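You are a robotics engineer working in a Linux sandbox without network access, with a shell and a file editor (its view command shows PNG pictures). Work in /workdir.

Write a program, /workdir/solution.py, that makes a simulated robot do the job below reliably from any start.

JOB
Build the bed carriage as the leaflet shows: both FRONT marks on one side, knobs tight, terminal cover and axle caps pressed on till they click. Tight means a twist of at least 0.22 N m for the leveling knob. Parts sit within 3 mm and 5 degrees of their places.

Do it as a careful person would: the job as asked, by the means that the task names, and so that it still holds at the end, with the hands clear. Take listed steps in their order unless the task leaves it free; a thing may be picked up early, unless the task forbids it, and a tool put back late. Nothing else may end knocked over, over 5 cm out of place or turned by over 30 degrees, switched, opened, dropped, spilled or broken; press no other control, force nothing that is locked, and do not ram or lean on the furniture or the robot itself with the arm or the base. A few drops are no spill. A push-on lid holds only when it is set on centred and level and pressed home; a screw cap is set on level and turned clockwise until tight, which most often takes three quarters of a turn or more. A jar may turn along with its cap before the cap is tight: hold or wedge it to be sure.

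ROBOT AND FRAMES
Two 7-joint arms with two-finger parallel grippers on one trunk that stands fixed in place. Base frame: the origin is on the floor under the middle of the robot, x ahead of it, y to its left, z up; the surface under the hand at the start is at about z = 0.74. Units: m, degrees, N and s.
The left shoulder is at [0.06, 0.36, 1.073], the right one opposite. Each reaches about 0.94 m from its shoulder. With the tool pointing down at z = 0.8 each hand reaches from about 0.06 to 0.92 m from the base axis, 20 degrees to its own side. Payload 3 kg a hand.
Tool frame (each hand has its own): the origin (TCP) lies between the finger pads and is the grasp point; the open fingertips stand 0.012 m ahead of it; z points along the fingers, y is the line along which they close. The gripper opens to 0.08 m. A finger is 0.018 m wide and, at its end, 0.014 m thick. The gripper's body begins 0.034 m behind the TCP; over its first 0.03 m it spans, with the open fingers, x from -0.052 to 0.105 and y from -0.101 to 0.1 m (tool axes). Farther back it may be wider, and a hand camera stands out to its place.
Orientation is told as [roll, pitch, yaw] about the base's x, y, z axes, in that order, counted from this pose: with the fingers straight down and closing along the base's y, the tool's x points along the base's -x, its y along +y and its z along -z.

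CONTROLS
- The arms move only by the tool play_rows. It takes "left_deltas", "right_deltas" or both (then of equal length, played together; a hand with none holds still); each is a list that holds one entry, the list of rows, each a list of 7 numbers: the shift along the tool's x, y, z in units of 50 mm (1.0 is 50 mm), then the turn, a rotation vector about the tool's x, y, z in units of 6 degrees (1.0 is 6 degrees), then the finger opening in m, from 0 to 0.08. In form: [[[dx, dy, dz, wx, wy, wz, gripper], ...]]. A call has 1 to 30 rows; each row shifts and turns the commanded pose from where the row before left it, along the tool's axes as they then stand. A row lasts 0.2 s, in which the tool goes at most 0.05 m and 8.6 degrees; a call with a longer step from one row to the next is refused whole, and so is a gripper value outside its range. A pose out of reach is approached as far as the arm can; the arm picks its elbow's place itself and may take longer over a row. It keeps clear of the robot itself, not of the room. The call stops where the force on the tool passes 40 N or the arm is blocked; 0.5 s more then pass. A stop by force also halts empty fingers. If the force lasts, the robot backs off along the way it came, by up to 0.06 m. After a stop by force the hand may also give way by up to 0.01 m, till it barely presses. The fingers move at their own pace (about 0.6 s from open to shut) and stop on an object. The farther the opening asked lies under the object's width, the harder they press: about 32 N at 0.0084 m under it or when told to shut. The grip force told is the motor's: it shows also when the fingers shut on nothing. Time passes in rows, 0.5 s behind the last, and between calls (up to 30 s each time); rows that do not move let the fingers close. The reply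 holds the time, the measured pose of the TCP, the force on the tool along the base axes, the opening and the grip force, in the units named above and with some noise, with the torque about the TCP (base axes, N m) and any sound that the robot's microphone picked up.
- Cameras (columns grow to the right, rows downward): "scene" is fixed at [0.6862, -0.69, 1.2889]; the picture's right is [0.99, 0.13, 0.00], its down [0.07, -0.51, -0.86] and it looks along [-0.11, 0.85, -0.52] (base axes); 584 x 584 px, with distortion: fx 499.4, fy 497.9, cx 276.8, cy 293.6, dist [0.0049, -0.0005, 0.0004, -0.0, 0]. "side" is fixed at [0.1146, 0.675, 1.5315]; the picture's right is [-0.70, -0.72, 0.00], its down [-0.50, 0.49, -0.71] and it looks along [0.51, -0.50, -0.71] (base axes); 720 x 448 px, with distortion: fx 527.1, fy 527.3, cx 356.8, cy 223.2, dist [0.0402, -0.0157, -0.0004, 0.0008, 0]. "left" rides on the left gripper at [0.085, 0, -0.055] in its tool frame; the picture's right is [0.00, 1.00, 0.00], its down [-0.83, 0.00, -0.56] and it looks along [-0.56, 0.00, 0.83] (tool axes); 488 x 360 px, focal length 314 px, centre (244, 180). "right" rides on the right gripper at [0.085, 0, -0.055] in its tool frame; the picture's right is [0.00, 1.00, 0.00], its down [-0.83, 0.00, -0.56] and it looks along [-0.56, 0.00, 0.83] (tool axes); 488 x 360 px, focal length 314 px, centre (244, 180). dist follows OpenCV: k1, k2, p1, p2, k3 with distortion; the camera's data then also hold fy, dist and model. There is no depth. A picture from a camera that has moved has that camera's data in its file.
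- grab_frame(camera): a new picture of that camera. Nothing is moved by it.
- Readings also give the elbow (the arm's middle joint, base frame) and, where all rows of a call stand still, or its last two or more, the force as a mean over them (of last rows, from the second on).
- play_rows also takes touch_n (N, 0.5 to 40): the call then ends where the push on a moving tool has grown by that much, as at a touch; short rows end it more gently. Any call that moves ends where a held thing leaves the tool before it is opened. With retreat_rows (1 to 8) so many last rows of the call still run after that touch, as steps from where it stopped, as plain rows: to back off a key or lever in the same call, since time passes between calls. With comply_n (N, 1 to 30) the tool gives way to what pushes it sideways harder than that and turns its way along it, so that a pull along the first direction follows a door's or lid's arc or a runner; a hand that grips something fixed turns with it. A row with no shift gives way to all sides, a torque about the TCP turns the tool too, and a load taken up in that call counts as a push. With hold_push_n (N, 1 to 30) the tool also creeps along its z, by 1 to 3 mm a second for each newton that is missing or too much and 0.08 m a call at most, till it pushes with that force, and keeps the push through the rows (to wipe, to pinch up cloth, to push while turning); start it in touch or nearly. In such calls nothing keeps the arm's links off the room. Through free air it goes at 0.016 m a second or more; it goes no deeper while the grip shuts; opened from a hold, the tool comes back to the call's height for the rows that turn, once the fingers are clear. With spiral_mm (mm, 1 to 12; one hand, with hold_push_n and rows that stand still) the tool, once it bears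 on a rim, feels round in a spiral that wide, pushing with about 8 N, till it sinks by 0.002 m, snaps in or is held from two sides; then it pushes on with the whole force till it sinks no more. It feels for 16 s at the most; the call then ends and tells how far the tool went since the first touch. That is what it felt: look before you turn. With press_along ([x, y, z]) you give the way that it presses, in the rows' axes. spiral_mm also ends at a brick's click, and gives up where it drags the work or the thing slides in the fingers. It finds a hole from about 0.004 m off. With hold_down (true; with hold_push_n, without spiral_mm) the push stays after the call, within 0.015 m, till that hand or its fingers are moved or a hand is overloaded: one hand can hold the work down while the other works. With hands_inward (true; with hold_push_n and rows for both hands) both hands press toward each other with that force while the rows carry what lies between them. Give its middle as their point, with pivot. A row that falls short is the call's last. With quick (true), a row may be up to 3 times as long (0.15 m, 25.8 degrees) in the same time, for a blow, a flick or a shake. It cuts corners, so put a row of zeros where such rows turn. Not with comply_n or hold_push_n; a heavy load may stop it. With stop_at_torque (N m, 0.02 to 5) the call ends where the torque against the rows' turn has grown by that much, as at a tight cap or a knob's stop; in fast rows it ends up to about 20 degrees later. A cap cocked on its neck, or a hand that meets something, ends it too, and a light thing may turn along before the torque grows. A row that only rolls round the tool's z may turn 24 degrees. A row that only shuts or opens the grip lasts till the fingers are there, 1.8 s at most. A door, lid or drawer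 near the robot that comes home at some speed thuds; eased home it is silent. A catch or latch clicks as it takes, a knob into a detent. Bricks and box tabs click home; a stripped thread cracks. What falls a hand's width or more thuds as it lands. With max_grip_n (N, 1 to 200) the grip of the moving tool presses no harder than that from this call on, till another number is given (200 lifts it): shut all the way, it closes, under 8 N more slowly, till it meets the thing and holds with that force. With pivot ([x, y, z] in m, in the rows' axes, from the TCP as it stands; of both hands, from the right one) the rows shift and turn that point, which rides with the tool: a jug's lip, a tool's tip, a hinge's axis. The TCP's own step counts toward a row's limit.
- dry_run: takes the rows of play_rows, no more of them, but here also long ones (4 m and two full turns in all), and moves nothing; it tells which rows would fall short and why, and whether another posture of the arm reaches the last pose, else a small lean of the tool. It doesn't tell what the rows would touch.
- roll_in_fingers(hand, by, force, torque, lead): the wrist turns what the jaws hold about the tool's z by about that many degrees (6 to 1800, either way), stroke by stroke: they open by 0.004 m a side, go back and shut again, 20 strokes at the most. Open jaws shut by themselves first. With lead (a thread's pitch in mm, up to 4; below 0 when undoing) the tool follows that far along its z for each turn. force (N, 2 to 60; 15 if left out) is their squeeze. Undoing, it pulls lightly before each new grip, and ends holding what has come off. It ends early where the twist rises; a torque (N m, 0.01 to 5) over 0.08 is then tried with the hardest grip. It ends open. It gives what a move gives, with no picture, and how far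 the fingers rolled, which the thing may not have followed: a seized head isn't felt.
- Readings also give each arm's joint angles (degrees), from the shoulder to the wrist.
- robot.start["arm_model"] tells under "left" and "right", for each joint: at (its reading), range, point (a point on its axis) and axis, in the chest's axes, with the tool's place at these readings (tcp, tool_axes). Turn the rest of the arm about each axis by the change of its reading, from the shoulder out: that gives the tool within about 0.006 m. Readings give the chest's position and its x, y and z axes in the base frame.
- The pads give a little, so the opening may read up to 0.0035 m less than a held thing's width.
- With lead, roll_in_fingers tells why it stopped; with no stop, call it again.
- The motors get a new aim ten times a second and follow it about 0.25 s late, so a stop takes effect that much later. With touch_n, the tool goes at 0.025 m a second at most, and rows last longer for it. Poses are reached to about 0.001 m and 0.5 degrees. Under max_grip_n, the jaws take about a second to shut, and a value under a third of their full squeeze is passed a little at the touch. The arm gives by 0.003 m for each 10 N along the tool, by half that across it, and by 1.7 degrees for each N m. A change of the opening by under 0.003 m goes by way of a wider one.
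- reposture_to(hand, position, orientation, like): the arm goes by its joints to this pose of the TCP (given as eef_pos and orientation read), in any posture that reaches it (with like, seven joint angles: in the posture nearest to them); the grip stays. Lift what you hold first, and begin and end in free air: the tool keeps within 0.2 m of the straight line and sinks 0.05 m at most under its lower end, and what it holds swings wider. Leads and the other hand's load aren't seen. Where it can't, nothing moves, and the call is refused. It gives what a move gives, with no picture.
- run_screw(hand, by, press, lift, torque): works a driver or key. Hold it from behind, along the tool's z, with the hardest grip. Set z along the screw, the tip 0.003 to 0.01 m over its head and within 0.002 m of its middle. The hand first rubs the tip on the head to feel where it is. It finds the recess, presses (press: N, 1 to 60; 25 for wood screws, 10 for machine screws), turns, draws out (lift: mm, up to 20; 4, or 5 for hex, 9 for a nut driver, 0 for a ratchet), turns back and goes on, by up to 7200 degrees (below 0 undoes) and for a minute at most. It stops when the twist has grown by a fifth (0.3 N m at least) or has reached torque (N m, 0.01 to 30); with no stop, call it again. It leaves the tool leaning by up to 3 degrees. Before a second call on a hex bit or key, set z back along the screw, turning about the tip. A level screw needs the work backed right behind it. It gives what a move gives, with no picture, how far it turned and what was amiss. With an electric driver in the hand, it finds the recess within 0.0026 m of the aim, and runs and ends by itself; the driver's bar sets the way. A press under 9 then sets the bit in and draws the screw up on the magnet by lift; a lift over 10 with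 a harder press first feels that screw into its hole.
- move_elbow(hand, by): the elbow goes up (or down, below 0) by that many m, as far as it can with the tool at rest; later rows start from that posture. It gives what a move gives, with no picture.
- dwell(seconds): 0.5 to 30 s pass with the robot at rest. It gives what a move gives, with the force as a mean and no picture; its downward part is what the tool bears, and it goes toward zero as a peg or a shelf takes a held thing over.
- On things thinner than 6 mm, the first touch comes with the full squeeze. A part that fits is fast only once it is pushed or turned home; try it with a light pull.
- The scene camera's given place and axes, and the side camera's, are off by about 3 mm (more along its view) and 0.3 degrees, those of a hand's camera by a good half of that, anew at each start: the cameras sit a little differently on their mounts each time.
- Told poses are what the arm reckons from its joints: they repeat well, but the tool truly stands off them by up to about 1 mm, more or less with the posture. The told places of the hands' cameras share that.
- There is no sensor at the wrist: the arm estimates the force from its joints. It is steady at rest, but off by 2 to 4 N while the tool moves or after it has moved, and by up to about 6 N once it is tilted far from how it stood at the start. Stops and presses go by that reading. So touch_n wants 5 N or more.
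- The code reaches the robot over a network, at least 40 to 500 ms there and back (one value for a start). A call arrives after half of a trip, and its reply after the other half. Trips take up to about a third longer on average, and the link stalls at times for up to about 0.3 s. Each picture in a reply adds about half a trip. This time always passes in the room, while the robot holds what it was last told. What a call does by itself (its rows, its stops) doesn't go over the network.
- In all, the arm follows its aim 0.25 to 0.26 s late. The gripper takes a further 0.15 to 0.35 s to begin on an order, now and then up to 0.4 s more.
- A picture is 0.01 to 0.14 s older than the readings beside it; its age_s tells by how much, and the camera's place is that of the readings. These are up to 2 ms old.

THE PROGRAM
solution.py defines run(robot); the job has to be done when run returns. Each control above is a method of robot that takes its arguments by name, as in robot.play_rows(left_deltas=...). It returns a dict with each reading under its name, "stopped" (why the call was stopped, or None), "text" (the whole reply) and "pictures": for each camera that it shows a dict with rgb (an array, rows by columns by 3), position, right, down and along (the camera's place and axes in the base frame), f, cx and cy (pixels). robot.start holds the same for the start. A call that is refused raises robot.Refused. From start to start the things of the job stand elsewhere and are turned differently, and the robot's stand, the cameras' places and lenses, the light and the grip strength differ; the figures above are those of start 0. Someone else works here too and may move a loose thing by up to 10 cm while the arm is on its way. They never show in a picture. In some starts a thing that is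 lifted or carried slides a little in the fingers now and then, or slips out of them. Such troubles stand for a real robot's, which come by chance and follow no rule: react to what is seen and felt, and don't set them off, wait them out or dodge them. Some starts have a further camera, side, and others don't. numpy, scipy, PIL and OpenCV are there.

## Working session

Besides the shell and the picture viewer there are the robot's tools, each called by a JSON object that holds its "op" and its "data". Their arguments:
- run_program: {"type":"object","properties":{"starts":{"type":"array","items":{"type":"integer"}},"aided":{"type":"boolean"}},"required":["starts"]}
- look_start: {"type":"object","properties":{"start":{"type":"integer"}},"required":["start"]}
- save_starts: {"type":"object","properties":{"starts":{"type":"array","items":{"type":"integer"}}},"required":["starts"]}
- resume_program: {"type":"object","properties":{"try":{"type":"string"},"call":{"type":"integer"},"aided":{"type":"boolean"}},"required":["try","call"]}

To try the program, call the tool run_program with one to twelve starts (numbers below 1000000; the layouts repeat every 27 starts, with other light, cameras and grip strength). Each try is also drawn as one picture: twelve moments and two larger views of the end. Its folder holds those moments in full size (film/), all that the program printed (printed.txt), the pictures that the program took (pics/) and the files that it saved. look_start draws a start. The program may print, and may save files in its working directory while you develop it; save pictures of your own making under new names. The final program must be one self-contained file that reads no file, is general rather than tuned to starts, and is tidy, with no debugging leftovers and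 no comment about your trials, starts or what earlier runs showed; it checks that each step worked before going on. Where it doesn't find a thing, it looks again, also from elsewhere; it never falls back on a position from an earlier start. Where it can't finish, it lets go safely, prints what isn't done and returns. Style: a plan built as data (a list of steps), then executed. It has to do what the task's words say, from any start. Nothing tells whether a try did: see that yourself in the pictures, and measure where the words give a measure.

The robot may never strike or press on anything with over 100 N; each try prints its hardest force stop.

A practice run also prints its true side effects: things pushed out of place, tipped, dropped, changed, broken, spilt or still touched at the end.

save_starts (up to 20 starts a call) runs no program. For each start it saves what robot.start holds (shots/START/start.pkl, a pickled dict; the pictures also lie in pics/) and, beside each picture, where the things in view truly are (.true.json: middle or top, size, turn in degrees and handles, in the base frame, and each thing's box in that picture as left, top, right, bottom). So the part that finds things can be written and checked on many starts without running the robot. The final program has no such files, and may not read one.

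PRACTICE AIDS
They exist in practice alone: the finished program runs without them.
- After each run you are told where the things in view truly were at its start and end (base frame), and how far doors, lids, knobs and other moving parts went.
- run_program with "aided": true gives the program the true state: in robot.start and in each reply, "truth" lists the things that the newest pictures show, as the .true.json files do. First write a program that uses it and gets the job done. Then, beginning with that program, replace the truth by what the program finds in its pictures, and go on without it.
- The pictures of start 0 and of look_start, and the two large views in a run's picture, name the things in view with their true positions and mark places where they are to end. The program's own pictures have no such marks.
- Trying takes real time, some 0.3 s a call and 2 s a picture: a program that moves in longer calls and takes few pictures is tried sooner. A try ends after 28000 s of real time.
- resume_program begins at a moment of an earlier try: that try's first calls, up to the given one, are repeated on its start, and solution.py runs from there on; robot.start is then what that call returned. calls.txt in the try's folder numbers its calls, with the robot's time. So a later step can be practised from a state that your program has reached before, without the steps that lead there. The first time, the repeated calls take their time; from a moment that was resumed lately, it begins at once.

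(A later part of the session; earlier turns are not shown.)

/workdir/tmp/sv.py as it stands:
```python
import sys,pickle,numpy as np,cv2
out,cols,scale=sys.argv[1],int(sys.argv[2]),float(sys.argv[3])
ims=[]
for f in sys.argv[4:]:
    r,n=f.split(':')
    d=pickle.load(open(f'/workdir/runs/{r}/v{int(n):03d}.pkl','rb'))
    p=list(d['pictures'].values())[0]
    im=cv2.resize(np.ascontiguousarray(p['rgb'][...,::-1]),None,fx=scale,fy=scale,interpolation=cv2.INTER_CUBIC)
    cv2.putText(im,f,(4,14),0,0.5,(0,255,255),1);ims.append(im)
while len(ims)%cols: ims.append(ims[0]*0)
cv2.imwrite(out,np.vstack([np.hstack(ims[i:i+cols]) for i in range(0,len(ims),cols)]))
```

{"op": "run_program", "data": {"starts": [0,1,2,5,7,13], "aided": true}}

```text
start 0: the program ran to its end; ended at 982 s after 387 calls; force stops 2, the hardest at 44 N; side effects: none; picture: runs/013_start0/film.png
truly, at the start (base frame, m): silicone spacer middle [0.753, 0.239, 0.749], turned 87.0 degrees; silicone spacer middle [0.646, 0.54, 0.749], turned 80.0 degrees; silicone spacer middle [0.797, 0.241, 0.749], turned -135.0 degrees; silicone spacer middle [0.629, 0.594, 0.749], turned 165.0 degrees; carriage plate middle [0.679, 0.487, 0.767], turned 43.0 degrees; guide wheel middle [0.794, 0.039, 0.745], turned -63.0 degrees; guide wheel middle [0.689, -0.263, 0.745], turned 87.0 degrees; guide wheel middle [0.511, 0.08, 0.745], turned 117.0 degrees; terminal cover middle [0.678, 0.271, 0.747], turned 21.0 degrees; leveling knob middle [0.542, -0.084, 0.747], turned -101.0 degrees; leveling knob middle [0.527, -0.191, 0.747], turned -110.0 degrees; leveling knob middle [0.653, -0.035, 0.747], turned 169.0 degrees; leveling knob middle [0.605, -0.154, 0.747], turned -169.0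 degrees; axle cap middle [0.605, -0.064, 0.747], turned -61.0 degrees; axle cap middle [0.702, -0.058, 0.747], turned -74.0 degrees; axle cap middle [0.789, -0.177, 0.747], turned -118.0 degrees
truly, at the end (base frame, m): silicone spacer middle [0.753, 0.239, 0.749], turned 87.0 degrees; silicone spacer middle [0.646, 0.54, 0.749], turned 80.0 degrees; silicone spacer middle [0.797, 0.241, 0.749], turned -135.0 degrees; silicone spacer middle [0.681, -0.111, 0.749], turned 63.0 degrees; carriage plate middle [0.679, 0.487, 0.767], turned 43.0 degrees; guide wheel middle [0.794, 0.039, 0.745], turned -63.0 degrees; guide wheel middle [0.689, -0.263, 0.745], turned 87.0 degrees; guide wheel middle [0.645, -0.229, 0.745], turned -39.0 degrees; terminal cover middle [0.546, 0.312, 0.747], turned -180.0 degrees; leveling knob middle [0.581, -0.082, 0.758], turned 150.0 degrees; leveling knob middle [0.532, -0.154, 0.758], turned -152.0 degrees; leveling knob middle [0.653, -0.035, 0.747], turned 169.0 degrees; leveling knob middle [0.605, -0.154, 0.747], turned -169.0 degrees; axle cap middle [0.513, -0.02, 0.747], turned -38.0 degrees; axle cap middle [0.702, -0.058, 0.747], turned -74.0 degrees; axle cap middle [0.789, -0.177, 0.747], turned -118.0 degrees

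start 1: the program ran to its end; ended at 579 s after 266 calls; force stops 0; side effects: none; picture: runs/013_start1/film.png
truly, at the start (base frame, m): silicone spacer middle [0.628, 0.064, 0.749], turned -39.0 degrees; silicone spacer middle [0.493, 0.041, 0.749], turned -113.0 degrees; silicone spacer middle [0.43, -0.146, 0.749], turned -87.0 degrees; silicone spacer middle [0.5, 0.317, 0.749], turned 169.0 degrees; carriage plate middle [0.579, 0.235, 0.77], turned 44.0 degrees; guide wheel middle [0.623, -0.408, 0.745], turned -27.0 degrees; guide wheel middle [0.484, -0.068, 0.745], turned 140.0 degrees; guide wheel middle [0.542, -0.475, 0.745], turned -120.0 degrees; terminal cover middle [0.455, -0.019, 0.747], turned -24.0 degrees; leveling knob middle [0.467, -0.194, 0.747], turned -106.0 degrees; leveling knob middle [0.469, -0.362, 0.747], turned -118.0 degrees; leveling knob middle [0.544, -0.265, 0.747], turned -73.0 degrees; leveling knob middle [0.553, -0.363, 0.747], turned -118.0 degrees; axle cap middle [0.62, -0.31, 0.747], turned -59.0 degrees; axle cap middle [0.636, -0.228, 0.747], turned -74.0 degrees; axle cap middle [0.736, -0.369, 0.747], turned -74.0 degrees
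truly, at the end (base frame, m): silicone spacer middle [0.628, 0.064, 0.749], turned -39.0 degrees; silicone spacer middle [0.493, 0.041, 0.749], turned -113.0 degrees; silicone spacer middle [0.477, -0.294, 0.749], turned -7.0 degrees; silicone spacer middle [0.5, 0.317, 0.749], turned 169.0 degrees; carriage plate middle [0.579, 0.235, 0.77], turned 44.0 degrees; guide wheel middle [0.623, -0.408, 0.745], turned -27.0 degrees; guide wheel middle [0.464, -0.025, 0.745], turned 105.0 degrees; guide wheel middle [0.542, -0.475, 0.745], turned -120.0 degrees; terminal cover middle [0.489, 0.112, 0.747], turned -34.0 degrees; leveling knob middle [0.421, -0.195, 0.747], turned -73.0 degrees; leveling knob middle [0.469, -0.362, 0.747], turned -118.0 degrees; leveling knob middle [0.544, -0.265, 0.747], turned -73.0 degrees; leveling knob middle [0.553, -0.363, 0.747], turned -118.0 degrees; axle cap middle [0.477, -0.236, 0.747], turned 130.0 degrees; axle cap middle [0.636, -0.228, 0.747], turned -74.0 degrees; axle cap middle [0.736, -0.369, 0.747], turned -74.0 degrees

start 2: the program ran to its end; ended at 827 s after 321 calls; force stops 0; side effects: none; picture: runs/013_start2/film.png
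truly, at the start (base frame, m): silicone spacer middle [0.511, 0.036, 0.749], turned 136.0 degrees; silicone spacer middle [0.825, 0.124, 0.749], turned -143.0 degrees; silicone spacer middle [0.552, 0.216, 0.749], turned 0.0 degrees; silicone spacer middle [0.583, 0.173, 0.749], turned -20.0 degrees; carriage plate middle [0.676, 0.372, 0.764], turned 113.0 degrees; guide wheel middle [0.558, -0.205, 0.745], turned -41.0 degrees; guide wheel middle [0.537, -0.019, 0.745], turned -139.0 degrees; guide wheel middle [0.784, -0.175, 0.745], turned -81.0 degrees; terminal cover middle [0.52, 0.099, 0.747], turned -108.0 degrees; leveling knob middle [0.504, -0.178, 0.747], turned -90.0 degrees; leveling knob middle [0.659, -0.261, 0.747], turned -86.0 degrees; leveling knob middle [0.512, -0.097, 0.747], turned -116.0 degrees; leveling knob middle [0.648, -0.199, 0.747], turned -121.0 degrees; axle cap middle [0.818, -0.066, 0.747], turned -63.0 degrees; axle cap middle [0.74, -0.168, 0.747], turned 107.0 degrees; axle cap middle [0.689, -0.328, 0.747], turned -112.0 degrees
truly, at the end (base frame, m): silicone spacer middle [0.797, 0.209, 0.749], turned -159.0 degrees; silicone spacer middle [0.825, 0.124, 0.749], turned -143.0 degrees; silicone spacer middle [0.552, 0.216, 0.749], turned 0.0 degrees; silicone spacer middle [0.583, 0.173, 0.749], turned -20.0 degrees; carriage plate middle [0.701, 0.424, 0.757], turned 110.0 degrees; guide wheel middle [0.558, -0.205, 0.745], turned -41.0 degrees; guide wheel middle [0.606, -0.137, 0.745], turned -31.0 degrees; guide wheel middle [0.784, -0.175, 0.745], turned -81.0 degrees; terminal cover middle [0.517, 0.105, 0.747], turned 150.0 degrees; leveling knob middle [0.499, -0.179, 0.747], turned 93.0 degrees; leveling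 knob middle [0.659, -0.261, 0.747], turned -86.0 degrees; leveling knob middle [0.512, -0.097, 0.747], turned -116.0 degrees; leveling knob middle [0.648, -0.199, 0.747], turned -121.0 degrees; axle cap middle [0.818, -0.066, 0.747], turned -63.0 degrees; axle cap middle [0.74, -0.168, 0.747], turned 107.0 degrees; axle cap middle [0.664, -0.136, 0.747], turned -160.0 degrees

start 5: the program ran to its end; ended at 624 s after 295 calls; force stops 0; side effects: bc knob1 on the floor; picture: runs/013_start5/film.png
truly, at the start (base frame, m): silicone spacer middle [0.499, 0.335, 0.749], turned -96.0 degrees; silicone spacer middle [0.789, 0.198, 0.749], turned 149.0 degrees; silicone spacer middle [0.493, 0.454, 0.749], turned 29.0 degrees; silicone spacer middle [0.683, 0.477, 0.749], turned 147.0 degrees; carriage plate middle [0.649, 0.342, 0.772], turned 26.0 degrees; guide wheel middle [0.512, 0.218, 0.745], turned -24.0 degrees; guide wheel middle [0.514, -0.038, 0.745], turned -112.0 degrees; guide wheel middle [0.683, -0.336, 0.745], turned -123.0 degrees; terminal cover middle [0.511, 0.154, 0.747], turned 93.0 degrees; leveling knob middle [0.523, -0.135, 0.747], turned -74.0 degrees; leveling knob middle [0.519, -0.197, 0.747], turned -89.0 degrees; leveling knob middle [0.582, -0.086, 0.747], turned -80.0 degrees; leveling knob middle [0.678, -0.244, 0.747], turned 94.0 degrees; axle cap middle [0.675, -0.143, 0.747], turned -115.0 degrees; axle cap middle [0.624, -0.155, 0.747], turned -105.0 degrees; axle cap middle [0.713, -0.198, 0.747], turned -81.0 degrees
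truly, at the end (base frame, m): silicone spacer middle [0.499, 0.335, 0.749], turned -96.0 degrees; silicone spacer middle [0.789, 0.198, 0.749], turned 149.0 degrees; silicone spacer middle [0.5, 0.394, 0.749], turned 9.0 degrees; silicone spacer middle [0.683, 0.477, 0.749], turned 147.0 degrees; carriage plate middle [0.649, 0.342, 0.772], turned 26.0 degrees; guide wheel middle [0.512, 0.218, 0.745], turned -24.0 degrees; guide wheel middle [0.651, -0.087, 0.752], turned -179.0 degrees; guide wheel middle [0.683, -0.336, 0.745], turned -123.0 degrees; terminal cover middle [0.517, 0.153, 0.747], turned 150.0 degrees; leveling knob middle [0.523, -0.135, 0.747], turned -74.0 degrees; leveling knob middle [0.234, -0.216, 0.007], turned 46.0 degrees; leveling knob middle [0.582, -0.086, 0.747], turned -80.0 degrees; leveling knob middle [0.678, -0.244, 0.747], turned 94.0 degrees; axle cap middle [0.675, -0.143, 0.747], turned -115.0 degrees; axle cap middle [0.591, -0.16, 0.747], turned -156.0 degrees; axle cap middle [0.713, -0.198, 0.747], turned -81.0 degrees

start 7: the program ran to its end; ended at 862 s after 388 calls; force stops 0; side effects: bc knob0 on the floor; picture: runs/013_start7/film.png
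truly, at the start (base frame, m): silicone spacer middle [0.631, 0.144, 0.749], turned -8.0 degrees; silicone spacer middle [0.712, 0.096, 0.749], turned 145.0 degrees; silicone spacer middle [0.545, 0.357, 0.749], turned -117.0 degrees; silicone spacer middle [0.454, 0.063, 0.749], turned -29.0 degrees; carriage plate middle [0.509, 0.302, 0.767], turned -172.0 degrees; guide wheel middle [0.661, -0.389, 0.745], turned 168.0 degrees; guide wheel middle [0.736, -0.087, 0.745], turned -116.0 degrees; guide wheel middle [0.757, -0.302, 0.745], turned 5.0 degrees; terminal cover middle [0.48, 0.12, 0.747], turned -90.0 degrees; leveling knob middle [0.485, -0.225, 0.747], turned -90.0 degrees; leveling knob middle [0.485, -0.295, 0.747], turned -90.0 degrees; leveling knob middle [0.555, -0.225, 0.747], turned -90.0 degrees; leveling knob middle [0.555, -0.295, 0.747], turned -90.0 degrees; axle cap middle [0.685, -0.21, 0.747], turned -90.0 degrees; axle cap middle [0.667, -0.287, 0.747], turned 105.0 degrees; axle cap middle [0.685, -0.33, 0.747], turned -90.0 degrees
truly, at the end (base frame, m): silicone spacer middle [0.631, 0.144, 0.749], turned -8.0 degrees; silicone spacer middle [0.712, 0.096, 0.749], turned 145.0 degrees; silicone spacer middle [0.545, 0.357, 0.749], turned -117.0 degrees; silicone spacer middle [0.465, 0.085, 0.749], turned -15.0 degrees; carriage plate middle [0.509, 0.302, 0.767], turned -172.0 degrees; guide wheel middle [0.466, -0.153, 0.745], turned -153.0 degrees; guide wheel middle [0.736, -0.087, 0.745], turned -116.0 degrees; guide wheel middle [0.757, -0.302, 0.745], turned 5.0 degrees; terminal cover middle [0.498, 0.157, 0.747], turned 150.0 degrees; leveling knob middle [-1.796, -1.473, 0.007], turned -122.0 degrees; leveling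 knob middle [0.485, -0.295, 0.747], turned -90.0 degrees; leveling knob middle [0.555, -0.225, 0.747], turned -90.0 degrees; leveling knob middle [0.555, -0.295, 0.747], turned -90.0 degrees; axle cap middle [0.685, -0.21, 0.747], turned -90.0 degrees; axle cap middle [0.655, -0.245, 0.747], turned 99.0 degrees; axle cap middle [0.638, -0.305, 0.747], turned -157.0 degrees

start 13: the program ran to its end; ended at 313 s after 141 calls; force stops 2, the hardest at 59 N; side effects: bc knob0 is still touched; bc cap2 is still touched; picture: runs/013_start13/film.png
truly, at the start (base frame, m): silicone spacer middle [0.633, 0.489, 0.749], turned -43.0 degrees; silicone spacer middle [0.701, 0.197, 0.749], turned -65.0 degrees; silicone spacer middle [0.793, 0.174, 0.749], turned -166.0 degrees; silicone spacer middle [0.656, 0.232, 0.749], turned 96.0 degrees; carriage plate middle [0.616, 0.351, 0.766], turned -91.0 degrees; guide wheel middle [0.744, -0.095, 0.745], turned -123.0 degrees; guide wheel middle [0.653, -0.318, 0.745], turned -78.0 degrees; guide wheel middle [0.828, -0.207, 0.745], turned 161.0 degrees; terminal cover middle [0.605, 0.187, 0.747], turned 22.0 degrees; leveling knob middle [0.552, -0.081, 0.747], turned -73.0 degrees; leveling knob middle [0.593, -0.162, 0.747], turned -96.0 degrees; leveling knob middle [0.668, -0.123, 0.747], turned 29.0 degrees; leveling knob middle [0.668, -0.223, 0.747], turned -65.0 degrees; axle cap middle [0.798, -0.119, 0.747], turned -67.0 degrees; axle cap middle [0.796, -0.076, 0.747], turned -76.0 degrees; axle cap middle [0.745, -0.177, 0.747], turned -116.0 degrees
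truly, at the end (base frame, m): silicone spacer middle [0.633, 0.489, 0.749], turned -43.0 degrees; silicone spacer middle [0.701, 0.197, 0.749], turned -65.0 degrees; silicone spacer middle [0.793, 0.174, 0.749], turned -166.0 degrees; silicone spacer middle [0.656, 0.232, 0.749], turned 96.0 degrees; carriage plate middle [0.616, 0.351, 0.766], turned -91.0 degrees; guide wheel middle [0.744, -0.095, 0.745], turned -123.0 degrees; guide wheel middle [0.653, -0.318, 0.745], turned -78.0 degrees; guide wheel middle [0.828, -0.207, 0.745], turned 161.0 degrees; terminal cover middle [0.605, 0.187, 0.747], turned 22.0 degrees; leveling knob middle [0.592, -0.083, 0.758], turned -94.0 degrees; leveling knob middle [0.593, -0.162, 0.747], turned -96.0 degrees; leveling knob middle [0.668, -0.123, 0.747], turned 29.0 degrees; leveling knob middle [0.668, -0.223, 0.747], turned -65.0 degrees; axle cap middle [0.798, -0.119, 0.747], turned -67.0 degrees; axle cap middle [0.796, -0.076, 0.747], turned -76.0 degrees; axle cap middle [0.597, -0.091, 0.781], turned 116.0 degrees
CRASH
```

```bash
cd /workdir; for s in 5 7 13; do echo "=== $s"; awk '/=====/{p=($0~/knob/)} p' runs/013_start$s/log.txt | grep -v "plan took" | cut -c1-230 | head -42; done
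```

```text
=== 5
[593 c271] ===== leveling knob 180
[601 c275]      r 7 {'touch_n': 8} [ 514.5 -199.8  756.4] [0.0, -30.4, 29.8] F [1.5, -0.8, 1.6] o 0.0447 
[603 c276]   picked leveling knob right lean -30>55 yaw 30>30 cost 26.0 held [ 0.2 -0.   8.3] [ 517.8 -197.6  740. ] err [-1.2 -0.6  0. ] tilt 0 yaw -89.0 foot 0.74 o 0.035 False
[605 c277]      r 17 {} [ 532.9 -204.7  835.5] [-0.2, -6.5, 29.8] F [1.8, -1.7, 0.2] o 0.015 ['heard: thud, thud', 'row 7: the held thing left the tool; SYNC']
[605 c277] SETBACK Setback('the leveling knob left the fingers')
[609 c281]    TRUTH new leveling knob [0.234, -0.216, 0.007] tilt 180
[618 c288]    OFF AIM 2 left [ 0.3 -1.   0.2] 0.3 [ 564.7  179.6 1044.1] [ 0. 10.  0.] 0.519
[621 c293] stock plate (651,342) | cover (518,153) | spacer (499,335) (685,477) (791,198) (501,394) | knob (522,-136) (581,-86) (675,-244) | wheel (512,214) (683,-338) (655,-86!) +6? | cap (674,-143) (712,-199) (591,-161)
[624 c295] wall 729
=== 7
[697 c309] ===== leveling knob 180
[701 c311]    TRUTH new axle cap [0.638, -0.305, 0.747] tilt 0
[704 c313]      r 6 {'touch_n': 8} [ 482.4 -227.8  757.3] [-0.2, -30.0, 15.0] F [0.1, -0.3, 0.6] o 0.0451 
[706 c314]   picked leveling knob right lean -30>55 yaw 15>150 cost 26.8 held [ 0.2 -0.   8.7] [ 486.4 -226.5  740. ] err [ 1.4 -1.5  0. ] tilt 0 yaw -90.0 foot 0.74 o 0.0348 False
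[715 c316]      r 7 {'touch_n': 6} [ 474.3 -226.7  764.5] [-0.6, 55.2, 149.7] F [-1.7, -1.3, 1.2] o 0.0348 ['row 7: TOUCH']
[717 c318]   SET DOWN leveling knob [ 480.6 -230.3  759.7] tilt 85
[728 c321]    OFF AIM 2 left [-0.5 -0.8 -0.1] 0.4 [ 478.  -231.2  827.6] [  -0.  -10. -160.] 0.647
[728 c322]    TRUTH new leveling knob [0.478, -0.232, 0.758] tilt 90
[737 c326]   INSPECTED leveling knob [ 480.6 -230.3  759.7] -> [ 477.9 -230.7  757.5] tilt 90 err [ 1.8  0.2 -0.5] tilt 90 yaw 60.0 foot 0.735
[750 c331]      r 7 {'touch_n': 8} [ 483.2 -235.7  764.4] [-0.3, 40.0, -30.0] F [2.1, 0.9, 3.6] o 0.0449 
[752 c332]   picked leveling knob right lean 40>-30 yaw -30>0 cost 6.5 held [0.3 0.  9.1] [ 486.1 -236.9  757.5] err [ 2.  -1.4 -0.5] tilt 90 yaw 60.0 foot 0.735 o 0.0348 False
[758 c334]      r 7 {'touch_n': 6} [ 476.9 -230.8  759.9] [-0.2, -29.8, -0.1] F [-1.6, -0.2, 0.1] o 0.0348 ['row 7: TOUCH']
[761 c336]   SET DOWN leveling knob [ 481.2 -230.8  751.8] tilt 160
[766 c338]    TRUTH new leveling knob [0.48, -0.231, 0.747] tilt 180
[776 c341]      r 17 {} [ 484.  -232.9  835.4] [-0.2, -7.7, -74.4] F [1.5, -0.4, 0.9] o 0.0797 ['right hand out of reach, approached as far as the arm can: row 16 (row 16: joint 1, 7 at its end (1 is at the shoulder); short by 0.0
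[777 c342]      r 1 {} [ 483.9 -232.9  835.4] [-0.3, -7.7, -74.3] F [0.8, -1.0, 1.5] o 0.0797 ['right hand out of reach, approached as far as the arm can: row 1 (row 1: joint 1, 7 at its end (1 is at the shoulder); short by 0.016 
[777 c342]    OFF AIM 2 right [ 2.3  0.7 15.7] 6.1 [ 481.6 -233.6  819.7] [ -0. -10. -80.] 0.361
[777 c343]   INSPECTED leveling knob [ 481.2 -230.8  751.8] -> [ 480.5 -232.2  744.5] tilt 180 err [ 0.5 -1.2 -0.3] tilt 180 yaw 116.0 foot 0.74
[782 c345]    OFF AIM 2 right [ 0.  -0.6 -0.2] 0.2 [ 450. -480. 1000.] [ 0. -0.  0.] 0.347
[792 c349]      l 7 {'touch_n': 8} [ 480.1 -229.   757.1] [0.0, -24.8, -44.8] F [1.0, 2.3, 2.6] o 0.0446 
[793 c350]   picked leveling knob left lean -25>55 yaw -45>-180 cost 16.7 held [ 4.1  0.  12. ] [ 480.7 -230.2  753.7] err [ 0.7  0.8 -0.3] tilt 180 yaw 116.0 foot 0.74 o 0.0348 False
[801 c352]      l 7 {'touch_n': 6} [ 470.5 -231.7  761.9] [0.0, 54.9, -179.6] F [1.2, 2.4, 3.3] o 0.0348 
[804 c354]   SET DOWN leveling knob [ 482.7 -231.6  758.3] tilt 100
[810 c356]    OFF AIM 2 left [-0.4 -0.3 -0.4] 0.5 [ 450.  480. 1000.] [ 0. -0. -0.] 0.347
[825 c361]      r 17 {} [ 486.4 -233.9  836.5] [-0.4, -7.9, -74.6] F [-0.2, -1.0, 0.3] o 0.0797 ['right hand out of reach, approached as far as the arm can: row 16 (row 16: joint 1, 7 at its end (1 is at the shoulder); short by 0.
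[826 c362]      r 1 {} [ 486.  -235.   836.6] [-0.4, -7.9, -75.0] F [1.3, -0.7, 0.9] o 0.0797 ['right hand out of reach, approached as far as the arm can: row 1 (row 1: joint 1, 7 at its end (1 is at the shoulder); short by 0.011 
[826 c362]    OFF AIM 2 right [ 2.9 -0.6 10.4] 5.4 [ 483.1 -234.4  826.2] [ -0. -10. -80.] 0.361
[826 c363]   INSPECTED leveling knob [ 482.7 -231.6  758.3] -> [ 480.4 -231.2  758.4] tilt 90 err [ 1.2 -1.2  0.4] tilt 90 yaw -90.0 foot 0.736
[832 c365]    OFF AIM 2 right [ 0.4  0.4 -0.2] 0.3 [ 486.1 -231.1  835. ] [ 0.  40.   1.2] 0.507
[836 c368]      r 6 {'touch_n': 8} [ 486.2 -231.2  765.6] [-0.4, 40.0, 0.2] F [1.0, 0.7, 2.1] o 0.0449 
[838 c369]   picked leveling knob right lean 40>-30 yaw 1>0 cost 6.4 held [-0.3 -0.   9.3] [ 471.3 -231.2  758.4] err [ 1.3 -1.2  0.4] tilt 90 yaw -90.0 foot 0.736 o 0.035 False
[841 c370]      r 15 {} [ 477.2 -218.8  836.6] [-0.5, -20.4, 0.3] F [-0.7, -1.7, 0.0] o 0.0151 ['heard: thud, thud', 'row 12: the held thing left the tool; SYNC']
[841 c370] SETBACK Setback('the leveling knob left the fingers')
[845 c374]    TRUTH new leveling knob [-1.673, -1.383, 0.018] tilt 90
[847 c376]    TRUTH new leveling knob [-1.796, -1.473, 0.007] tilt 0
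[854 c381]    OFF AIM 2 left [ 0.  -0.   0.4] 0.1 [ 515.1   78.9 1044.1] [-0. 10. -0.] 0.514
[858 c386] stock plate (512,303) | cover (499,156) | spacer (546,358) (632,144) (713,95) (466,85) | knob (485,-293) (555,-294) (555,-224) | wheel (740,-82) (761,-302) (469,-151) +5? | cap (688,-212) (663,-246) (641,-307!) +1?
[862 c388] wall 968
=== 13
[150 c76] ===== leveling knob 180
[163 c81]      l 7 {'touch_n': 8} [547.3 -76.9 756.6] [0.0, -30.0, -45.0] F [0.3, 3.2, 1.5] o 0.045 
[164 c82]   picked leveling knob left lean -30>55 yaw -45>-150 cost 26.8 held [-0.2  0.   8.8] [550.6 -80.1 740. ] err [-1.4  0.9  0. ] tilt 0 yaw -73.0 foot 0.74 o 0.0349 False
[172 c84]      l 7 {'touch_n': 6} [589.  -88.8 765.4] [0.3, 55.0, -149.9] F [2.3, 1.7, 1.0] o 0.0349 ['row 7: TOUCH']
[174 c86]   SET DOWN leveling knob [595.1 -85.3 760.2] tilt 85
[185 c89]    TRUTH new leveling knob [0.595, -0.085, 0.758] tilt 90
[195 c93]   INSPECTED leveling knob [595.1 -85.3 760.2] -> [594.2 -85.1 757.6] tilt 90 err [ 1.1  1.  -0.4] tilt 90 yaw 120.0 foot 0.734
[205 c97]      r 6 {'touch_n': 8} [599.4 -82.6 764.2] [-0.1, 40.2, 29.3] F [0.7, -1.3, 0.1] o 0.045 
[206 c98]   picked leveling knob right lean 40>-30 yaw 30>30 cost 7.3 held [ 0.1 -0.   8.9] [602.4 -80.7 757.6] err [ 1.3  0.8 -0.4] tilt 90 yaw 120.0 foot 0.734 o 0.0349 False
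[212 c100]      r 7 {'touch_n': 6} [592.4 -88.1 759.1] [-0.2, -29.8, 30.1] F [-0.3, -1.0, 1.1] o 0.0349 ['row 7: TOUCH']
[215 c102]   SET DOWN leveling knob [596.1 -86.  751.3] tilt 160
[219 c104]    TRUTH new leveling knob [0.597, -0.086, 0.747] tilt 180
[229 c108]   INSPECTED leveling knob [596.1 -86.  751.3] -> [597.5 -85.1 744.5] tilt 180 err [ 0.5  0.9 -0.3] tilt 180 yaw 57.0 foot 0.74
[240 c113]      l 7 {'touch_n': 8} [594.2 -85.2 755.5] [-0.2, -24.8, -15.0] F [2.4, 3.3, 2.2] o 0.045 
[242 c114]   picked leveling knob left lean -25>55 yaw -15>-180 cost 16.9 held [ 2.4  0.  10.9] [596.8 -85.  753.7] err [-0.2  1.  -0.3] tilt 180 yaw 57.0 foot 0.74 o 0.0347 False
[250 c116]      l 7 {'touch_n': 6} [584.7 -86.2 763.3] [0.2, 54.9, -179.5] F [0.9, 2.8, 6.1] o 0.0347 
[254 c118]   SET DOWN leveling knob [595.  -86.1 759. ] tilt 100
[265 c121]    TRUTH new leveling knob [0.589, -0.085, 0.758] tilt 90
[274 c125]   INSPECTED leveling knob [595.  -86.1 759. ] -> [591.7 -84.8 757.5] tilt 90 err [ 0.5  0.2 -0.5] tilt 90 yaw -90.0 foot 0.736
[285 c128]   NOT PICKED leveling knob right lean -35>50 yaw 181>150 cost 7.3 held None [582.5 -85.  757.5] err [ 0.5  0.2 -0.5] tilt 90 yaw -90.0 foot 0.736 o 0.045 False
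```

```bash
cd /workdir && for s in 0 1 2 5 7 13; do echo "=== $s picks $(grep -c '  picked' runs/013_start$s/log.txt)"; grep -E "=====|SETBACK|left the tool|INSPECTED|NOT PICKED|NO PLAN|force on|Error" runs/013_start$s/log.txt | sed -E 's/leveling |terminal |silicone |guide |axle //; s/INSPECTED ([a-z]+) \[[^]]*\] -> /I \1 /; s/ yaw [-0-9.]+ foot [0-9.]+//; s/ +/ /g' | cut -c1-170; done
```

```text
=== 0 picks 17
[20 c14] ===== cap 90
[69 c30] I cap [505.5 -14. 746.6] tilt 180 err [-0.5 1. -1.2] tilt 180
[120 c49] I cap [513.3 -16.2 746.3] tilt 90 err [-0.1 0.4 -0.7] tilt 90
[174 c69] I cap [507.8 -14.3 746.2] tilt 0 err [-0.2 0.7 -0.1] tilt 0
[174 c69] ===== cover 180
[221 c87] I cover [543.2 312.7 754.7] tilt 90 err [-0.7 0.7 -0.3] tilt 90
[267 c105] I cover [543. 312.4 746.5] tilt 180 err [-0. 0.4 -0.4] tilt 180
[313 c123] I cover [542.9 314.5 755.1] tilt 90 err [-0.1 0.6 0.1] tilt 90
[356 c140] I cover [545.4 312.4 746.6] tilt 0 err [-0.6 0.4 -0.5] tilt 0
[356 c140] ===== spacer 90
[403 c161] I spacer [680.8 -15.4 746.7] tilt 90 err [-1.2 0.6 -1.3] tilt 90
[446 c177] I spacer [ 680.4 -110.1 748.7] tilt 0 err [-0.6 0.9 -0.3] tilt 0
[446 c177] ===== wheel 90
[489 c193] I wheel [ 677.8 -168.9 751.7] tilt 90 err [-0.2 2.1 -0.3] tilt 90
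[534 c209] I wheel nothing err [35.3 60.4 1.6] tilt 0
[552 c215] I wheel nothing err [-191.2 24.2 0. ] tilt 0
[573 c223] I wheel nothing err [-181.9 -2.6 0. ] tilt 0
[595 c231] I wheel nothing err [-54.9 123.3 -0. ] tilt 0
[617 c239] I wheel nothing err [-57.2 13.5 0. ] tilt 0
[642 c248] I wheel nothing err [-190.7 159.8 0. ] tilt 0
[664 c257] I wheel nothing err [-56.9 148.8 0. ] tilt 0
[685 c265] I wheel nothing err [-55.1 -11.3 0. ] tilt 0
[707 c273] I wheel nothing err [-74. 402.2 0. ] tilt 0
[707 c273] ===== cap 180
[752 c290] I cap [500.2 -26.5 747.1] tilt 139 err [-0.3 0.8 -1.5] tilt 138
[787 c305] I cap [513.6 -17.2 745.8] tilt 180 err [-0.4 0.8 -1.9] tilt 180
[834 c323] I cap [507.7 -17. 746.2] tilt 90 err [-0.6 0.6 -0.8] tilt 90
[882 c340] I cap [512.4 -19. 746.8] tilt 0 err [-0.6 1. 0.5] tilt 0
[882 c340] ===== knob 180
[928 c358] I knob nothing err [-4.2 1. 0.5] tilt 90
[946 c365] l 1 {} [574.1 -84.7 784.7] [0.9, 52.7, -119.3] F [-2.0, 0.7, -0.8] o 0.0351 ['row 1: the force on the tool passed its limit at 43 N (the readings are from afte
[946 c365] SETBACK Setback('the left hand was stopped: stopped in row 1 (left hand): the force on the tool passed its limit at 43 N (the readings are from after the stop)
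[951 c369] l 7 {'touch_n': 6} [576.2 -85.2 781.2] [1.3, 50.3, -119.4] F [-1.9, -0.3, -0.8] o 0.0351 ['row 3: the force on the tool passed its limit at 44 N (the readings 
=== 1 picks 15
[13 c14] ===== cover 180
[54 c31] I cover [492.7 108.3 755. ] tilt 90 err [-0.2 -0.7 0. ] tilt 90
[100 c48] I cover [493.4 108.7 746.6] tilt 180 err [-0.6 -0.3 -0.3] tilt 180
[146 c66] I cover [492.5 107.2 755.1] tilt 90 err [ 0.4 -0.8 0.1] tilt 90
[183 c82] I cover [489.3 111.6 746.1] tilt 0 err [ 0.3 -0.4 -1. ] tilt 0
[183 c82] ===== spacer 90
[219 c98] I spacer [ 478.2 -293.5 747.8] tilt 90 err [ 0.2 -0.5 -0.2] tilt 90
[252 c113] I spacer [ 477.1 -294. 748.7] tilt 0 err [ 0.1 0. -0.3] tilt 0
[252 c113] ===== wheel 90
[296 c131] I wheel [462.9 -28.6 752.2] tilt 90 err [-0.1 -0.6 0.2] tilt 90
[334 c147] I wheel [464.1 -25.6 745.9] tilt 0 err [ 0.1 -0.6 0.9] tilt 0
[334 c147] ===== cap 180
[371 c163] I cap [ 622.2 -311.7 747.7] tilt 138 err [-0. -0.3 -0.8] tilt 138
[400 c178] I cap [ 615.5 -296.1 746.6] tilt 180 err [-0.5 -1.1 -1.2] tilt 180
[435 c193] I cap [ 615.2 -298.4 746.8] tilt 90 err [-0.2 -0.8 -0.2] tilt 90
[466 c208] I cap [ 615.8 -299.1 746.6] tilt 0 err [-0.2 -1.1 0.3] tilt 0
[466 c208] ===== knob 180
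[482 c215] l 27 {} [ 466.1 -198.6 836.4] [0.1, -16.0, -66.8] F [2.8, 0.4, 0.7] o 0.0 ['row 7: the held thing left the tool; SYNC']
[482 c215] SETBACK Setback('the knob left the fingers')
[497 c231] ===== cap 90
[529 c246] I cap [ 479.6 -236.8 746.9] tilt 90 err [-0.1 -0.8 -0.1] tilt 90
[575 c264] I cap [ 476.3 -236.6 746.5] tilt 0 err [-0.7 -0.6 0.3] tilt 0
=== 2 picks 18
[18 c14] ===== spacer 90
[59 c30] I spacer [798.5 209.1 747.8] tilt 90 err [ 0.5 1.1 -0.2] tilt 90
[104 c47] I spacer [797.4 210.2 748.7] tilt 0 err [ 0.4 1.2 -0.3] tilt 0
[104 c47] ===== wheel 90
[144 c63] I wheel [ 577.4 -134.2 752.3] tilt 90 err [ 0.4 -0.2 0.3] tilt 90
[184 c78] I wheel [ 605.6 -137.8 745.5] tilt 0 err [-0.4 -0.8 0.5] tilt 180
[184 c78] ===== cap 180
[220 c93] I cap [ 659.3 -145. 746.2] tilt 180 err [ 0.3 -0. -1.5] tilt 180
[266 c110] I cap [511.6 -26.6 746.5] tilt 90 err [ 0.3 1.1 -0.5] tilt 90
[306 c127] I cap [ 664.2 -134.3 746.1] tilt 90 err [ 0.9 0.7 -0.9] tilt 90
[358 c146] I cap [ 667.7 -138.8 746.5] tilt 0 err [-0.3 0.2 0.2] tilt 0
[358 c146] ===== knob 180
[413 c165] I knob [ 499.8 -177.5 758.2] tilt 90 err [0.7 0.4 0.2] tilt 90
[461 c182] I knob [ 499.8 -180.6 744.7] tilt 180 err [ 0.8 0.4 -0.1] tilt 180
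[502 c198] I knob [ 500.9 -183.7 758.2] tilt 90 err [0. 0.4 0.2] tilt 90
[550 c214] I knob [ 499.6 -179.2 748.3] tilt 0 err [ 0.6 -0.2 -0.9] tilt 0
[550 c214] ===== cap 90
[593 c231] I cap [ 665.8 -134. 747. ] tilt 90 err [0.2 0.3 0. ] tilt 90
[637 c248] I cap [ 664.5 -135.5 746.4] tilt 0 err [0.5 0.5 0.1] tilt 0
[637 c248] ===== cover 180
[681 c265] I cover [514.5 108.1 755. ] tilt 90 err [0.6 1. 0. ] tilt 90
[732 c284] I cover [515. 107.3 746.5] tilt 180 err [ 0. 1.3 -0.4] tilt 180
[778 c301] I cover [513.9 104. 755.1] tilt 90 err [0.9 0.9 0.1] tilt 90
[819 c318] I cover [516.8 105.7 746.3] tilt 0 err [-0.2 0.7 -0.8] tilt 0
=== 5 picks 14
[16 c14] ===== cap 90
[49 c29] I cap [ 591.5 -160.3 746.8] tilt 90 err [-1.3 0.6 -0.2] tilt 90
[62 c35] r 17 {} [ 591.7 -163.7 833.7] [0.2, 12.2, -16.0] F [1.5, -1.0, -0.9] o 0.0 ['row 10: the held thing left the tool; SYNC']
[62 c35] SETBACK Setback('the cap left the fingers')
[76 c51] ===== cover 180
[114 c68] I cover [514.4 153.6 754.8] tilt 90 err [-0.5 -0.3 -0.2] tilt 90
[152 c84] I cover [515.8 153.3 747.1] tilt 180 err [ 0.8 -0.7 0.2] tilt 180
[190 c100] I cover [514.4 153.3 754.7] tilt 90 err [-0.6 0.2 -0.3] tilt 90
[227 c116] I cover [518.1 152.8 747.1] tilt 0 err [ 1.1 -0.2 0. ] tilt 0
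[227 c116] ===== spacer 90
[264 c132] I spacer [499.5 396.3 748.2] tilt 90 err [ 0.5 -0.7 0.2] tilt 90
[295 c147] I spacer [500.7 394. 749.1] tilt 0 err [0.7 0. 0.1] tilt 0
[295 c147] ===== wheel 90
[338 c164] I wheel [651.6 -86.7 753.1] tilt 90 err [0.6 0.3 1.1] tilt 90
[350 c167] NOT PICKED wheel right lean -30>50 yaw 91>-90 cost 6.5 held None [651.5 -81.7 753.1] err [0.6 0.3 1.1] tilt 90 o 0.0332 False
[368 c174] I wheel [651.4 -86.8 752.8] tilt 90 err [0.4 0.2 0.8] tilt 90
[380 c178] NOT PICKED wheel right lean -30>50 yaw 90>-90 cost 6.5 held None [651.4 -81.8 752.8] err [0.4 0.2 0.8] tilt 90 o 0.0333 False
[398 c186] I wheel [651.3 -86.9 753. ] tilt 90 err [0.3 0.1 1. ] tilt 90
[409 c190] NOT PICKED wheel right lean -30>50 yaw 90>-90 cost 6.5 held None [651.3 -81.9 753. ] err [0.3 0.1 1. ] tilt 90 o 0.0333 False
[429 c198] I wheel [651.5 -86.9 752.7] tilt 90 err [0.5 0.1 0.7] tilt 90
[440 c202] NOT PICKED wheel right lean -30>50 yaw 91>-90 cost 6.5 held None [651.5 -91.9 752.7] err [0.5 0.1 0.7] tilt 90 o 0.0326 False
[440 c202] ===== cap 180
[456 c209] I cap [ 613.2 -177.7 747.1] tilt 0 err [ 0.2 -0.7 0.8] tilt 0
[498 c226] I cap [ 590. -157.7 746.1] tilt 90 err [-0.4 -0. -0.9] tilt 90
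[529 c241] I cap [ 592.8 -161.3 746.4] tilt 180 err [-0.2 -0.3 -1.3] tilt 180
[561 c256] I cap [ 585.2 -158.5 746.5] tilt 90 err [-0. -0.5 -0.5] tilt 90
[593 c271] I cap [ 590.5 -160.6 746.1] tilt 0 err [-0.5 -0.6 -0.2] tilt 0
[593 c271] ===== knob 180
[605 c277] r 17 {} [ 532.9 -204.7 835.5] [-0.2, -6.5, 29.8] F [1.8, -1.7, 0.2] o 0.015 ['heard: thud, thud', 'row 7: the held thing left the tool; SYNC']
[605 c277] SETBACK Setback('the knob left the fingers')
=== 7 picks 21
[15 c14] ===== cap 90
[51 c29] I cap [ 642.3 -252.8 745.8] tilt 180 err [ 0.3 -0.8 -1.9] tilt 180
[84 c44] I cap [ 625.4 -243.2 746.5] tilt 90 err [ 1. -0.6 -0.5] tilt 90
[98 c50] r 16 {} [ 624.2 -242.9 772.4] [-0.3, -24.9, -29.6] F [0.2, -0.6, 1.5] o 0.0 ['row 16: the held thing left the tool; SYNC']
[98 c50] SETBACK Setback('the cap left the fingers')
[117 c65] ===== cover 180
[164 c83] I cover [495.4 158.4 754.6] tilt 90 err [ 1.4 0.5 -0.4] tilt 90
[199 c98] I cover [495.3 159.4 745.9] tilt 180 err [ 1.3 0.4 -1. ] tilt 180
[240 c115] I cover [492.7 155.3 754.6] tilt 90 err [ 0.6 -0.8 -0.4] tilt 90
[278 c131] I cover [499.2 157. 746.5] tilt 0 err [ 1.2 -0. -0.6] tilt 0
[278 c131] ===== spacer 90
[319 c147] I spacer [465.8 82. 747.1] tilt 90 err [ 0.8 -1. -0.9] tilt 90
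[360 c163] I spacer [465.5 85.5 748.6] tilt 0 err [ 0.5 0.5 -0.4] tilt 0
[360 c163] ===== wheel 90
[401 c181] I wheel [ 467.6 -153.2 752.2] tilt 90 err [0.6 0.8 0.2] tilt 90
[445 c198] I wheel [ 467. -154.3 747.6] tilt 16 err [ 1. -1.3 2.6] tilt 0
[455 c202] NOT PICKED wheel left lean -0>15 yaw -11>-30 cost 2.1 held None [ 473.4 -154. 732.4] err [ 6.1 -0.7 -7.8] tilt 0 o 0.0329 True
[455 c202] NO PLAN
[455 c202] ===== cap 180
[475 c210] I cap [ 656.6 -245.9 747.3] tilt 90 err [ 0.8 -1. 0.3] tilt 90
[516 c227] I cap [ 631. -183.9 746.5] tilt 90 err [ 1. 0.3 -0.5] tilt 90
[556 c244] I cap [ 464.2 -102.2 746.5] tilt 180 err [ 1.2 -1.2 -1.2] tilt 180
[601 c263] I cap [ 465.5 -100.8 746.5] tilt 90 err [ 1.8 -1.1 -0.5] tilt 90
[636 c280] I cap [ 629.4 -186.8 746.7] tilt 90 err [ 1.2 -1.8 -0.3] tilt 90
[669 c297] I cap [ 629.8 -186.1 746.5] tilt 90 err [ 1.5 -1.1 -0.5] tilt 90
[697 c309] ===== knob 180
[737 c326] I knob [ 477.9 -230.7 757.5] tilt 90 err [ 1.8 0.2 -0.5] tilt 90
[777 c343] I knob [ 480.5 -232.2 744.5] tilt 180 err [ 0.5 -1.2 -0.3] tilt 180
[826 c363] I knob [ 480.4 -231.2 758.4] tilt 90 err [ 1.2 -1.2 0.4] tilt 90
[841 c370] r 15 {} [ 477.2 -218.8 836.6] [-0.5, -20.4, 0.3] F [-0.7, -1.7, 0.0] o 0.0151 ['heard: thud, thud', 'row 12: the held thing left the tool; SYNC']
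[841 c370] SETBACK Setback('the knob left the fingers')
=== 13 picks 8
[15 c14] ===== cap 180
[50 c29] I cap [ 752.7 -184.4 746.1] tilt 90 err [ 0.4 0.3 -0.9] tilt 90
[84 c45] I cap [ 745.8 -163.6 746.3] tilt 180 err [ 0.8 0.4 -1.5] tilt 180
[116 c60] I cap [ 752.2 -163.8 746.2] tilt 90 err [ 0.2 1. -0.8] tilt 90
[150 c76] I cap [ 746. -162.7 746.1] tilt 0 err [ 0. 0.3 -0.1] tilt 0
[150 c76] ===== knob 180
[195 c93] I knob [594.2 -85.1 757.6] tilt 90 err [ 1.1 1. -0.4] tilt 90
[229 c108] I knob [597.5 -85.1 744.5] tilt 180 err [ 0.5 0.9 -0.3] tilt 180
[274 c125] I knob [591.7 -84.8 757.5] tilt 90 err [ 0.5 0.2 -0.5] tilt 90
[285 c128] NOT PICKED knob right lean -35>50 yaw 181>150 cost 7.3 held None [582.5 -85. 757.5] err [ 0.5 0.2 -0.5] tilt 90 o 0.045 False
[285 c128] ===== cap 90
[306 c136] r 1 {} [586.6 -91.4 787.3] [0.6, -31.1, 29.4] F [-0.4, -0.4, 10.1] o 0.0131 ['row 1: the force on the tool passed its limit at 59 N (the readings are from afte
[306 c136] SETBACK Setback('the right hand was stopped: stopped in row 1 (right hand): the force on the tool passed its limit at 59 N (the readings are from after the sto
[311 c140] r 1 {} [588.5 -90.8 784.4] [0.9, -31.6, 29.3] F [-1.0, -2.5, 4.8] o 0.0133 ['row 1: the force on the tool passed its limit at 45 N (the readings are from after
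<run_path>.Setback: the right hand was stopped: stopped in row 1 (right hand): the force on the tool passed its limit at 59 N (the readings are from after the stop); the 
 _log('SETBACK', repr(e)); B.recover(); be.take_stock(B.sweep())
<run_path>.Setback: the right hand was stopped: stopped in row 1 (right hand): the force on the tool passed its limit at 45 N (the readings are from after the stop); the 
```

```bash
cd /workdir
grep -E "picked|SET DOWN|INSPECTED|touch_n" runs/013_start7/log.txt | awk -F'[[ ]' '$2>560 && $2<700' | cut -c1-200; echo; grep -E "picked|SET DOWN|INSPECTED|touch_n" runs/013_start2/log.txt | awk -F'[[ ]' '$2>222 && $2<360' | cut -c1-200;  python3 tmp/sv.py tmp/a.png 3 1 013_start0:354 013_start0:356 013_start0:358 013_start13:128 013_start5:167 013_start0:209 ; ls runs/013_start0 | grep -E "v(35|20)"
```

```text
[570 c250]      l 6 {'touch_n': 8} [458.9 -96.5 755.9] [0.2, -29.8, -45.1] F [0.6, 2.3, 3.5] o 0.023 
[572 c251]   picked axle cap left lean -30>50 yaw -45>-120 cost 16.2 held [-0.7  0.  11.3] [ 463.8 -100.4  752.5] err [ 0.8  0.6 -1.2] tilt 180 yaw -70.0 foot 0.74 o 0.0132 False
[578 c253]      l 7 {'touch_n': 6} [ 461.4 -104.   755.8] [-0.3, 50.2, -120.1] F [-0.2, 3.5, 1.4] o 0.0132 
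[581 c255]   SET DOWN axle cap [465.5 -96.8 748. ] tilt 100
[601 c263]   INSPECTED axle cap [465.5 -96.8 748. ] -> [ 465.5 -100.8  746.5] tilt 90 err [ 1.8 -1.1 -0.5] tilt 90 yaw 150.0 foot 0.737
[610 c268]      r 6 {'touch_n': 8} [465.7 -99.2 754.6] [0.1, 0.0, 60.3] F [0.6, -1.2, 1.1] o 0.0228 
[612 c269]   picked axle cap right lean -0>-0 yaw 61>0 cost 11.2 held [ 0.3 -0.   8.2] [ 463.1 -104.9  746.5] err [ 2.5 -0.  -0.5] tilt 90 yaw 150.0 foot 0.737 o 0.0132 False
[618 c271]      r 7 {'touch_n': 6} [ 630.4 -185.7  754.4] [-0.2, 0.3, 0.0] F [1.3, -1.6, 1.3] o 0.0132 ['row 7: TOUCH']
[620 c273]   SET DOWN axle cap [ 630.1 -185.7  746.2] tilt 90
[636 c280]   INSPECTED axle cap [ 630.1 -185.7  746.2] -> [ 629.4 -186.8  746.7] tilt 90 err [ 1.2 -1.8 -0.3] tilt 90 yaw 90.0 foot 0.737
[645 c285]      r 6 {'touch_n': 8} [ 630.7 -186.5  755.1] [0.3, -0.1, -0.3] F [2.5, -0.4, 0.3] o 0.0235 
[646 c286]   picked axle cap right lean -0>-0 yaw 0>0 cost 11.0 held [0.3 0.  8.5] [ 624.4 -186.9  746.7] err [ 2.1 -1.9 -0.3] tilt 90 yaw 90.0 foot 0.737 o 0.0132 False
[650 c288]      r 7 {'touch_n': 6} [ 631.  -185.1  754.9] [0.1, -0.1, -0.3] F [0.8, -1.4, 1.5] o 0.0132 
[653 c290]   SET DOWN axle cap [ 630.7 -185.1  746.4] tilt 90
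[669 c297]   INSPECTED axle cap [ 630.7 -185.1  746.4] -> [ 629.8 -186.1  746.5] tilt 90 err [ 1.5 -1.1 -0.5] tilt 90 yaw 90.0 foot 0.737
[683 c303]      r 6 {'touch_n': 8} [ 634.8 -186.3  755.1] [-0.1, -10.0, 179.7] F [2.5, 0.0, 1.0] o 0.023 
[685 c304]   picked axle cap right lean -10>50 yaw 180>0 cost 10.1 held [-3.3  0.   9.3] [ 623.8 -186.3  746.5] err [ 1.6 -1.3 -0.5] tilt 90 yaw 90.0 foot 0.737 o 0.0132 False
[695 c307]      r 7 {'touch_n': 6} [ 635.8 -306.4  757.2] [0.2, 50.2, -0.3] F [1.9, 1.7, 2.9] o 0.0132 ['row 7: TOUCH']
[697 c309]   SET DOWN axle cap [ 630.8 -306.3  748.7] tilt 30

[237 c99]      l 7 {'touch_n': 8} [ 656.  -146.8  758.5] [0.3, 49.9, -149.9] F [-0.1, 0.1, 0.4] o 0.0233 
[238 c100]   picked axle cap left lean 50>-30 yaw -150>-30 cost 19.8 held [-7.   0.  10.9] [ 659.2 -144.5  752.2] err [ 0.2  0.5 -1.5] tilt 180 yaw -62.0 foot 0.74 o 0.0133 False
[246 c102]      l 7 {'touch_n': 6} [506.4 -24.3 756.3] [-0.5, -30.3, -29.9] F [-0.2, -2.0, 1.8] o 0.0133 
[249 c104]   SET DOWN axle cap [516.4 -30.1 750.5] tilt 100
[266 c110]   INSPECTED axle cap [516.4 -30.1 750.5] -> [511.6 -26.6 746.5] tilt 90 err [ 0.3  1.1 -0.5] tilt 90 yaw 60.0 foot 0.74
[280 c116]      r 7 {'touch_n': 8} [511.2 -28.3 755.4] [0.0, -0.1, -31.3] F [0.4, 0.9, -0.1] o 0.0234 
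[281 c117]   picked axle cap right lean -0>-0 yaw -29>-0 cost 11.1 held [-0.3  0.   9. ] [506.7 -24.8 746.5] err [ 0.5 -0.4 -0.5] tilt 90 yaw 60.0 foot 0.74 o 0.0133 False
[286 c119]      r 7 {'touch_n': 6} [ 664.3 -134.4  755.5] [0.0, -0.1, 0.1] F [-0.6, 0.6, 0.7] o 0.0133 
[289 c121]   SET DOWN axle cap [ 664.7 -134.4  746.5] tilt 90
[306 c127]   INSPECTED axle cap [ 664.7 -134.4  746.5] -> [ 664.2 -134.3  746.1] tilt 90 err [ 0.9  0.7 -0.9] tilt 90 yaw 91.0 foot 0.739
[321 c132]      r 7 {'touch_n': 8} [ 671.3 -133.8  755.8] [0.0, -19.8, -178.5] F [0.2, 1.4, 1.0] o 0.0234 
[322 c133]   picked axle cap right lean -20>45 yaw 180>-60 cost 10.4 held [-3.2 -0.  11.7] [ 658.4 -134.2  746.1] err [ 1.2  1.  -0.9] tilt 90 yaw 91.0 foot 0.739 o 0.0131 False
[335 c136]      r 7 {'touch_n': 6} [ 668.2 -140.2  758.9] [0.3, 44.8, -59.5] F [0.5, 0.3, 2.5] o 0.0131 ['row 7: TOUCH']
[338 c138]   SET DOWN axle cap [ 665.2 -135.   748.3] tilt 25
[358 c146]   INSPECTED axle cap [ 665.2 -135.   748.3] -> [ 667.7 -138.8  746.5] tilt 0 err [-0.3  0.2  0.2] tilt 0 yaw -160.0 foot 0.74
v204.pkl
v207.pkl
v209.pkl
v354.pkl
v356.pkl
v358.pkl
```

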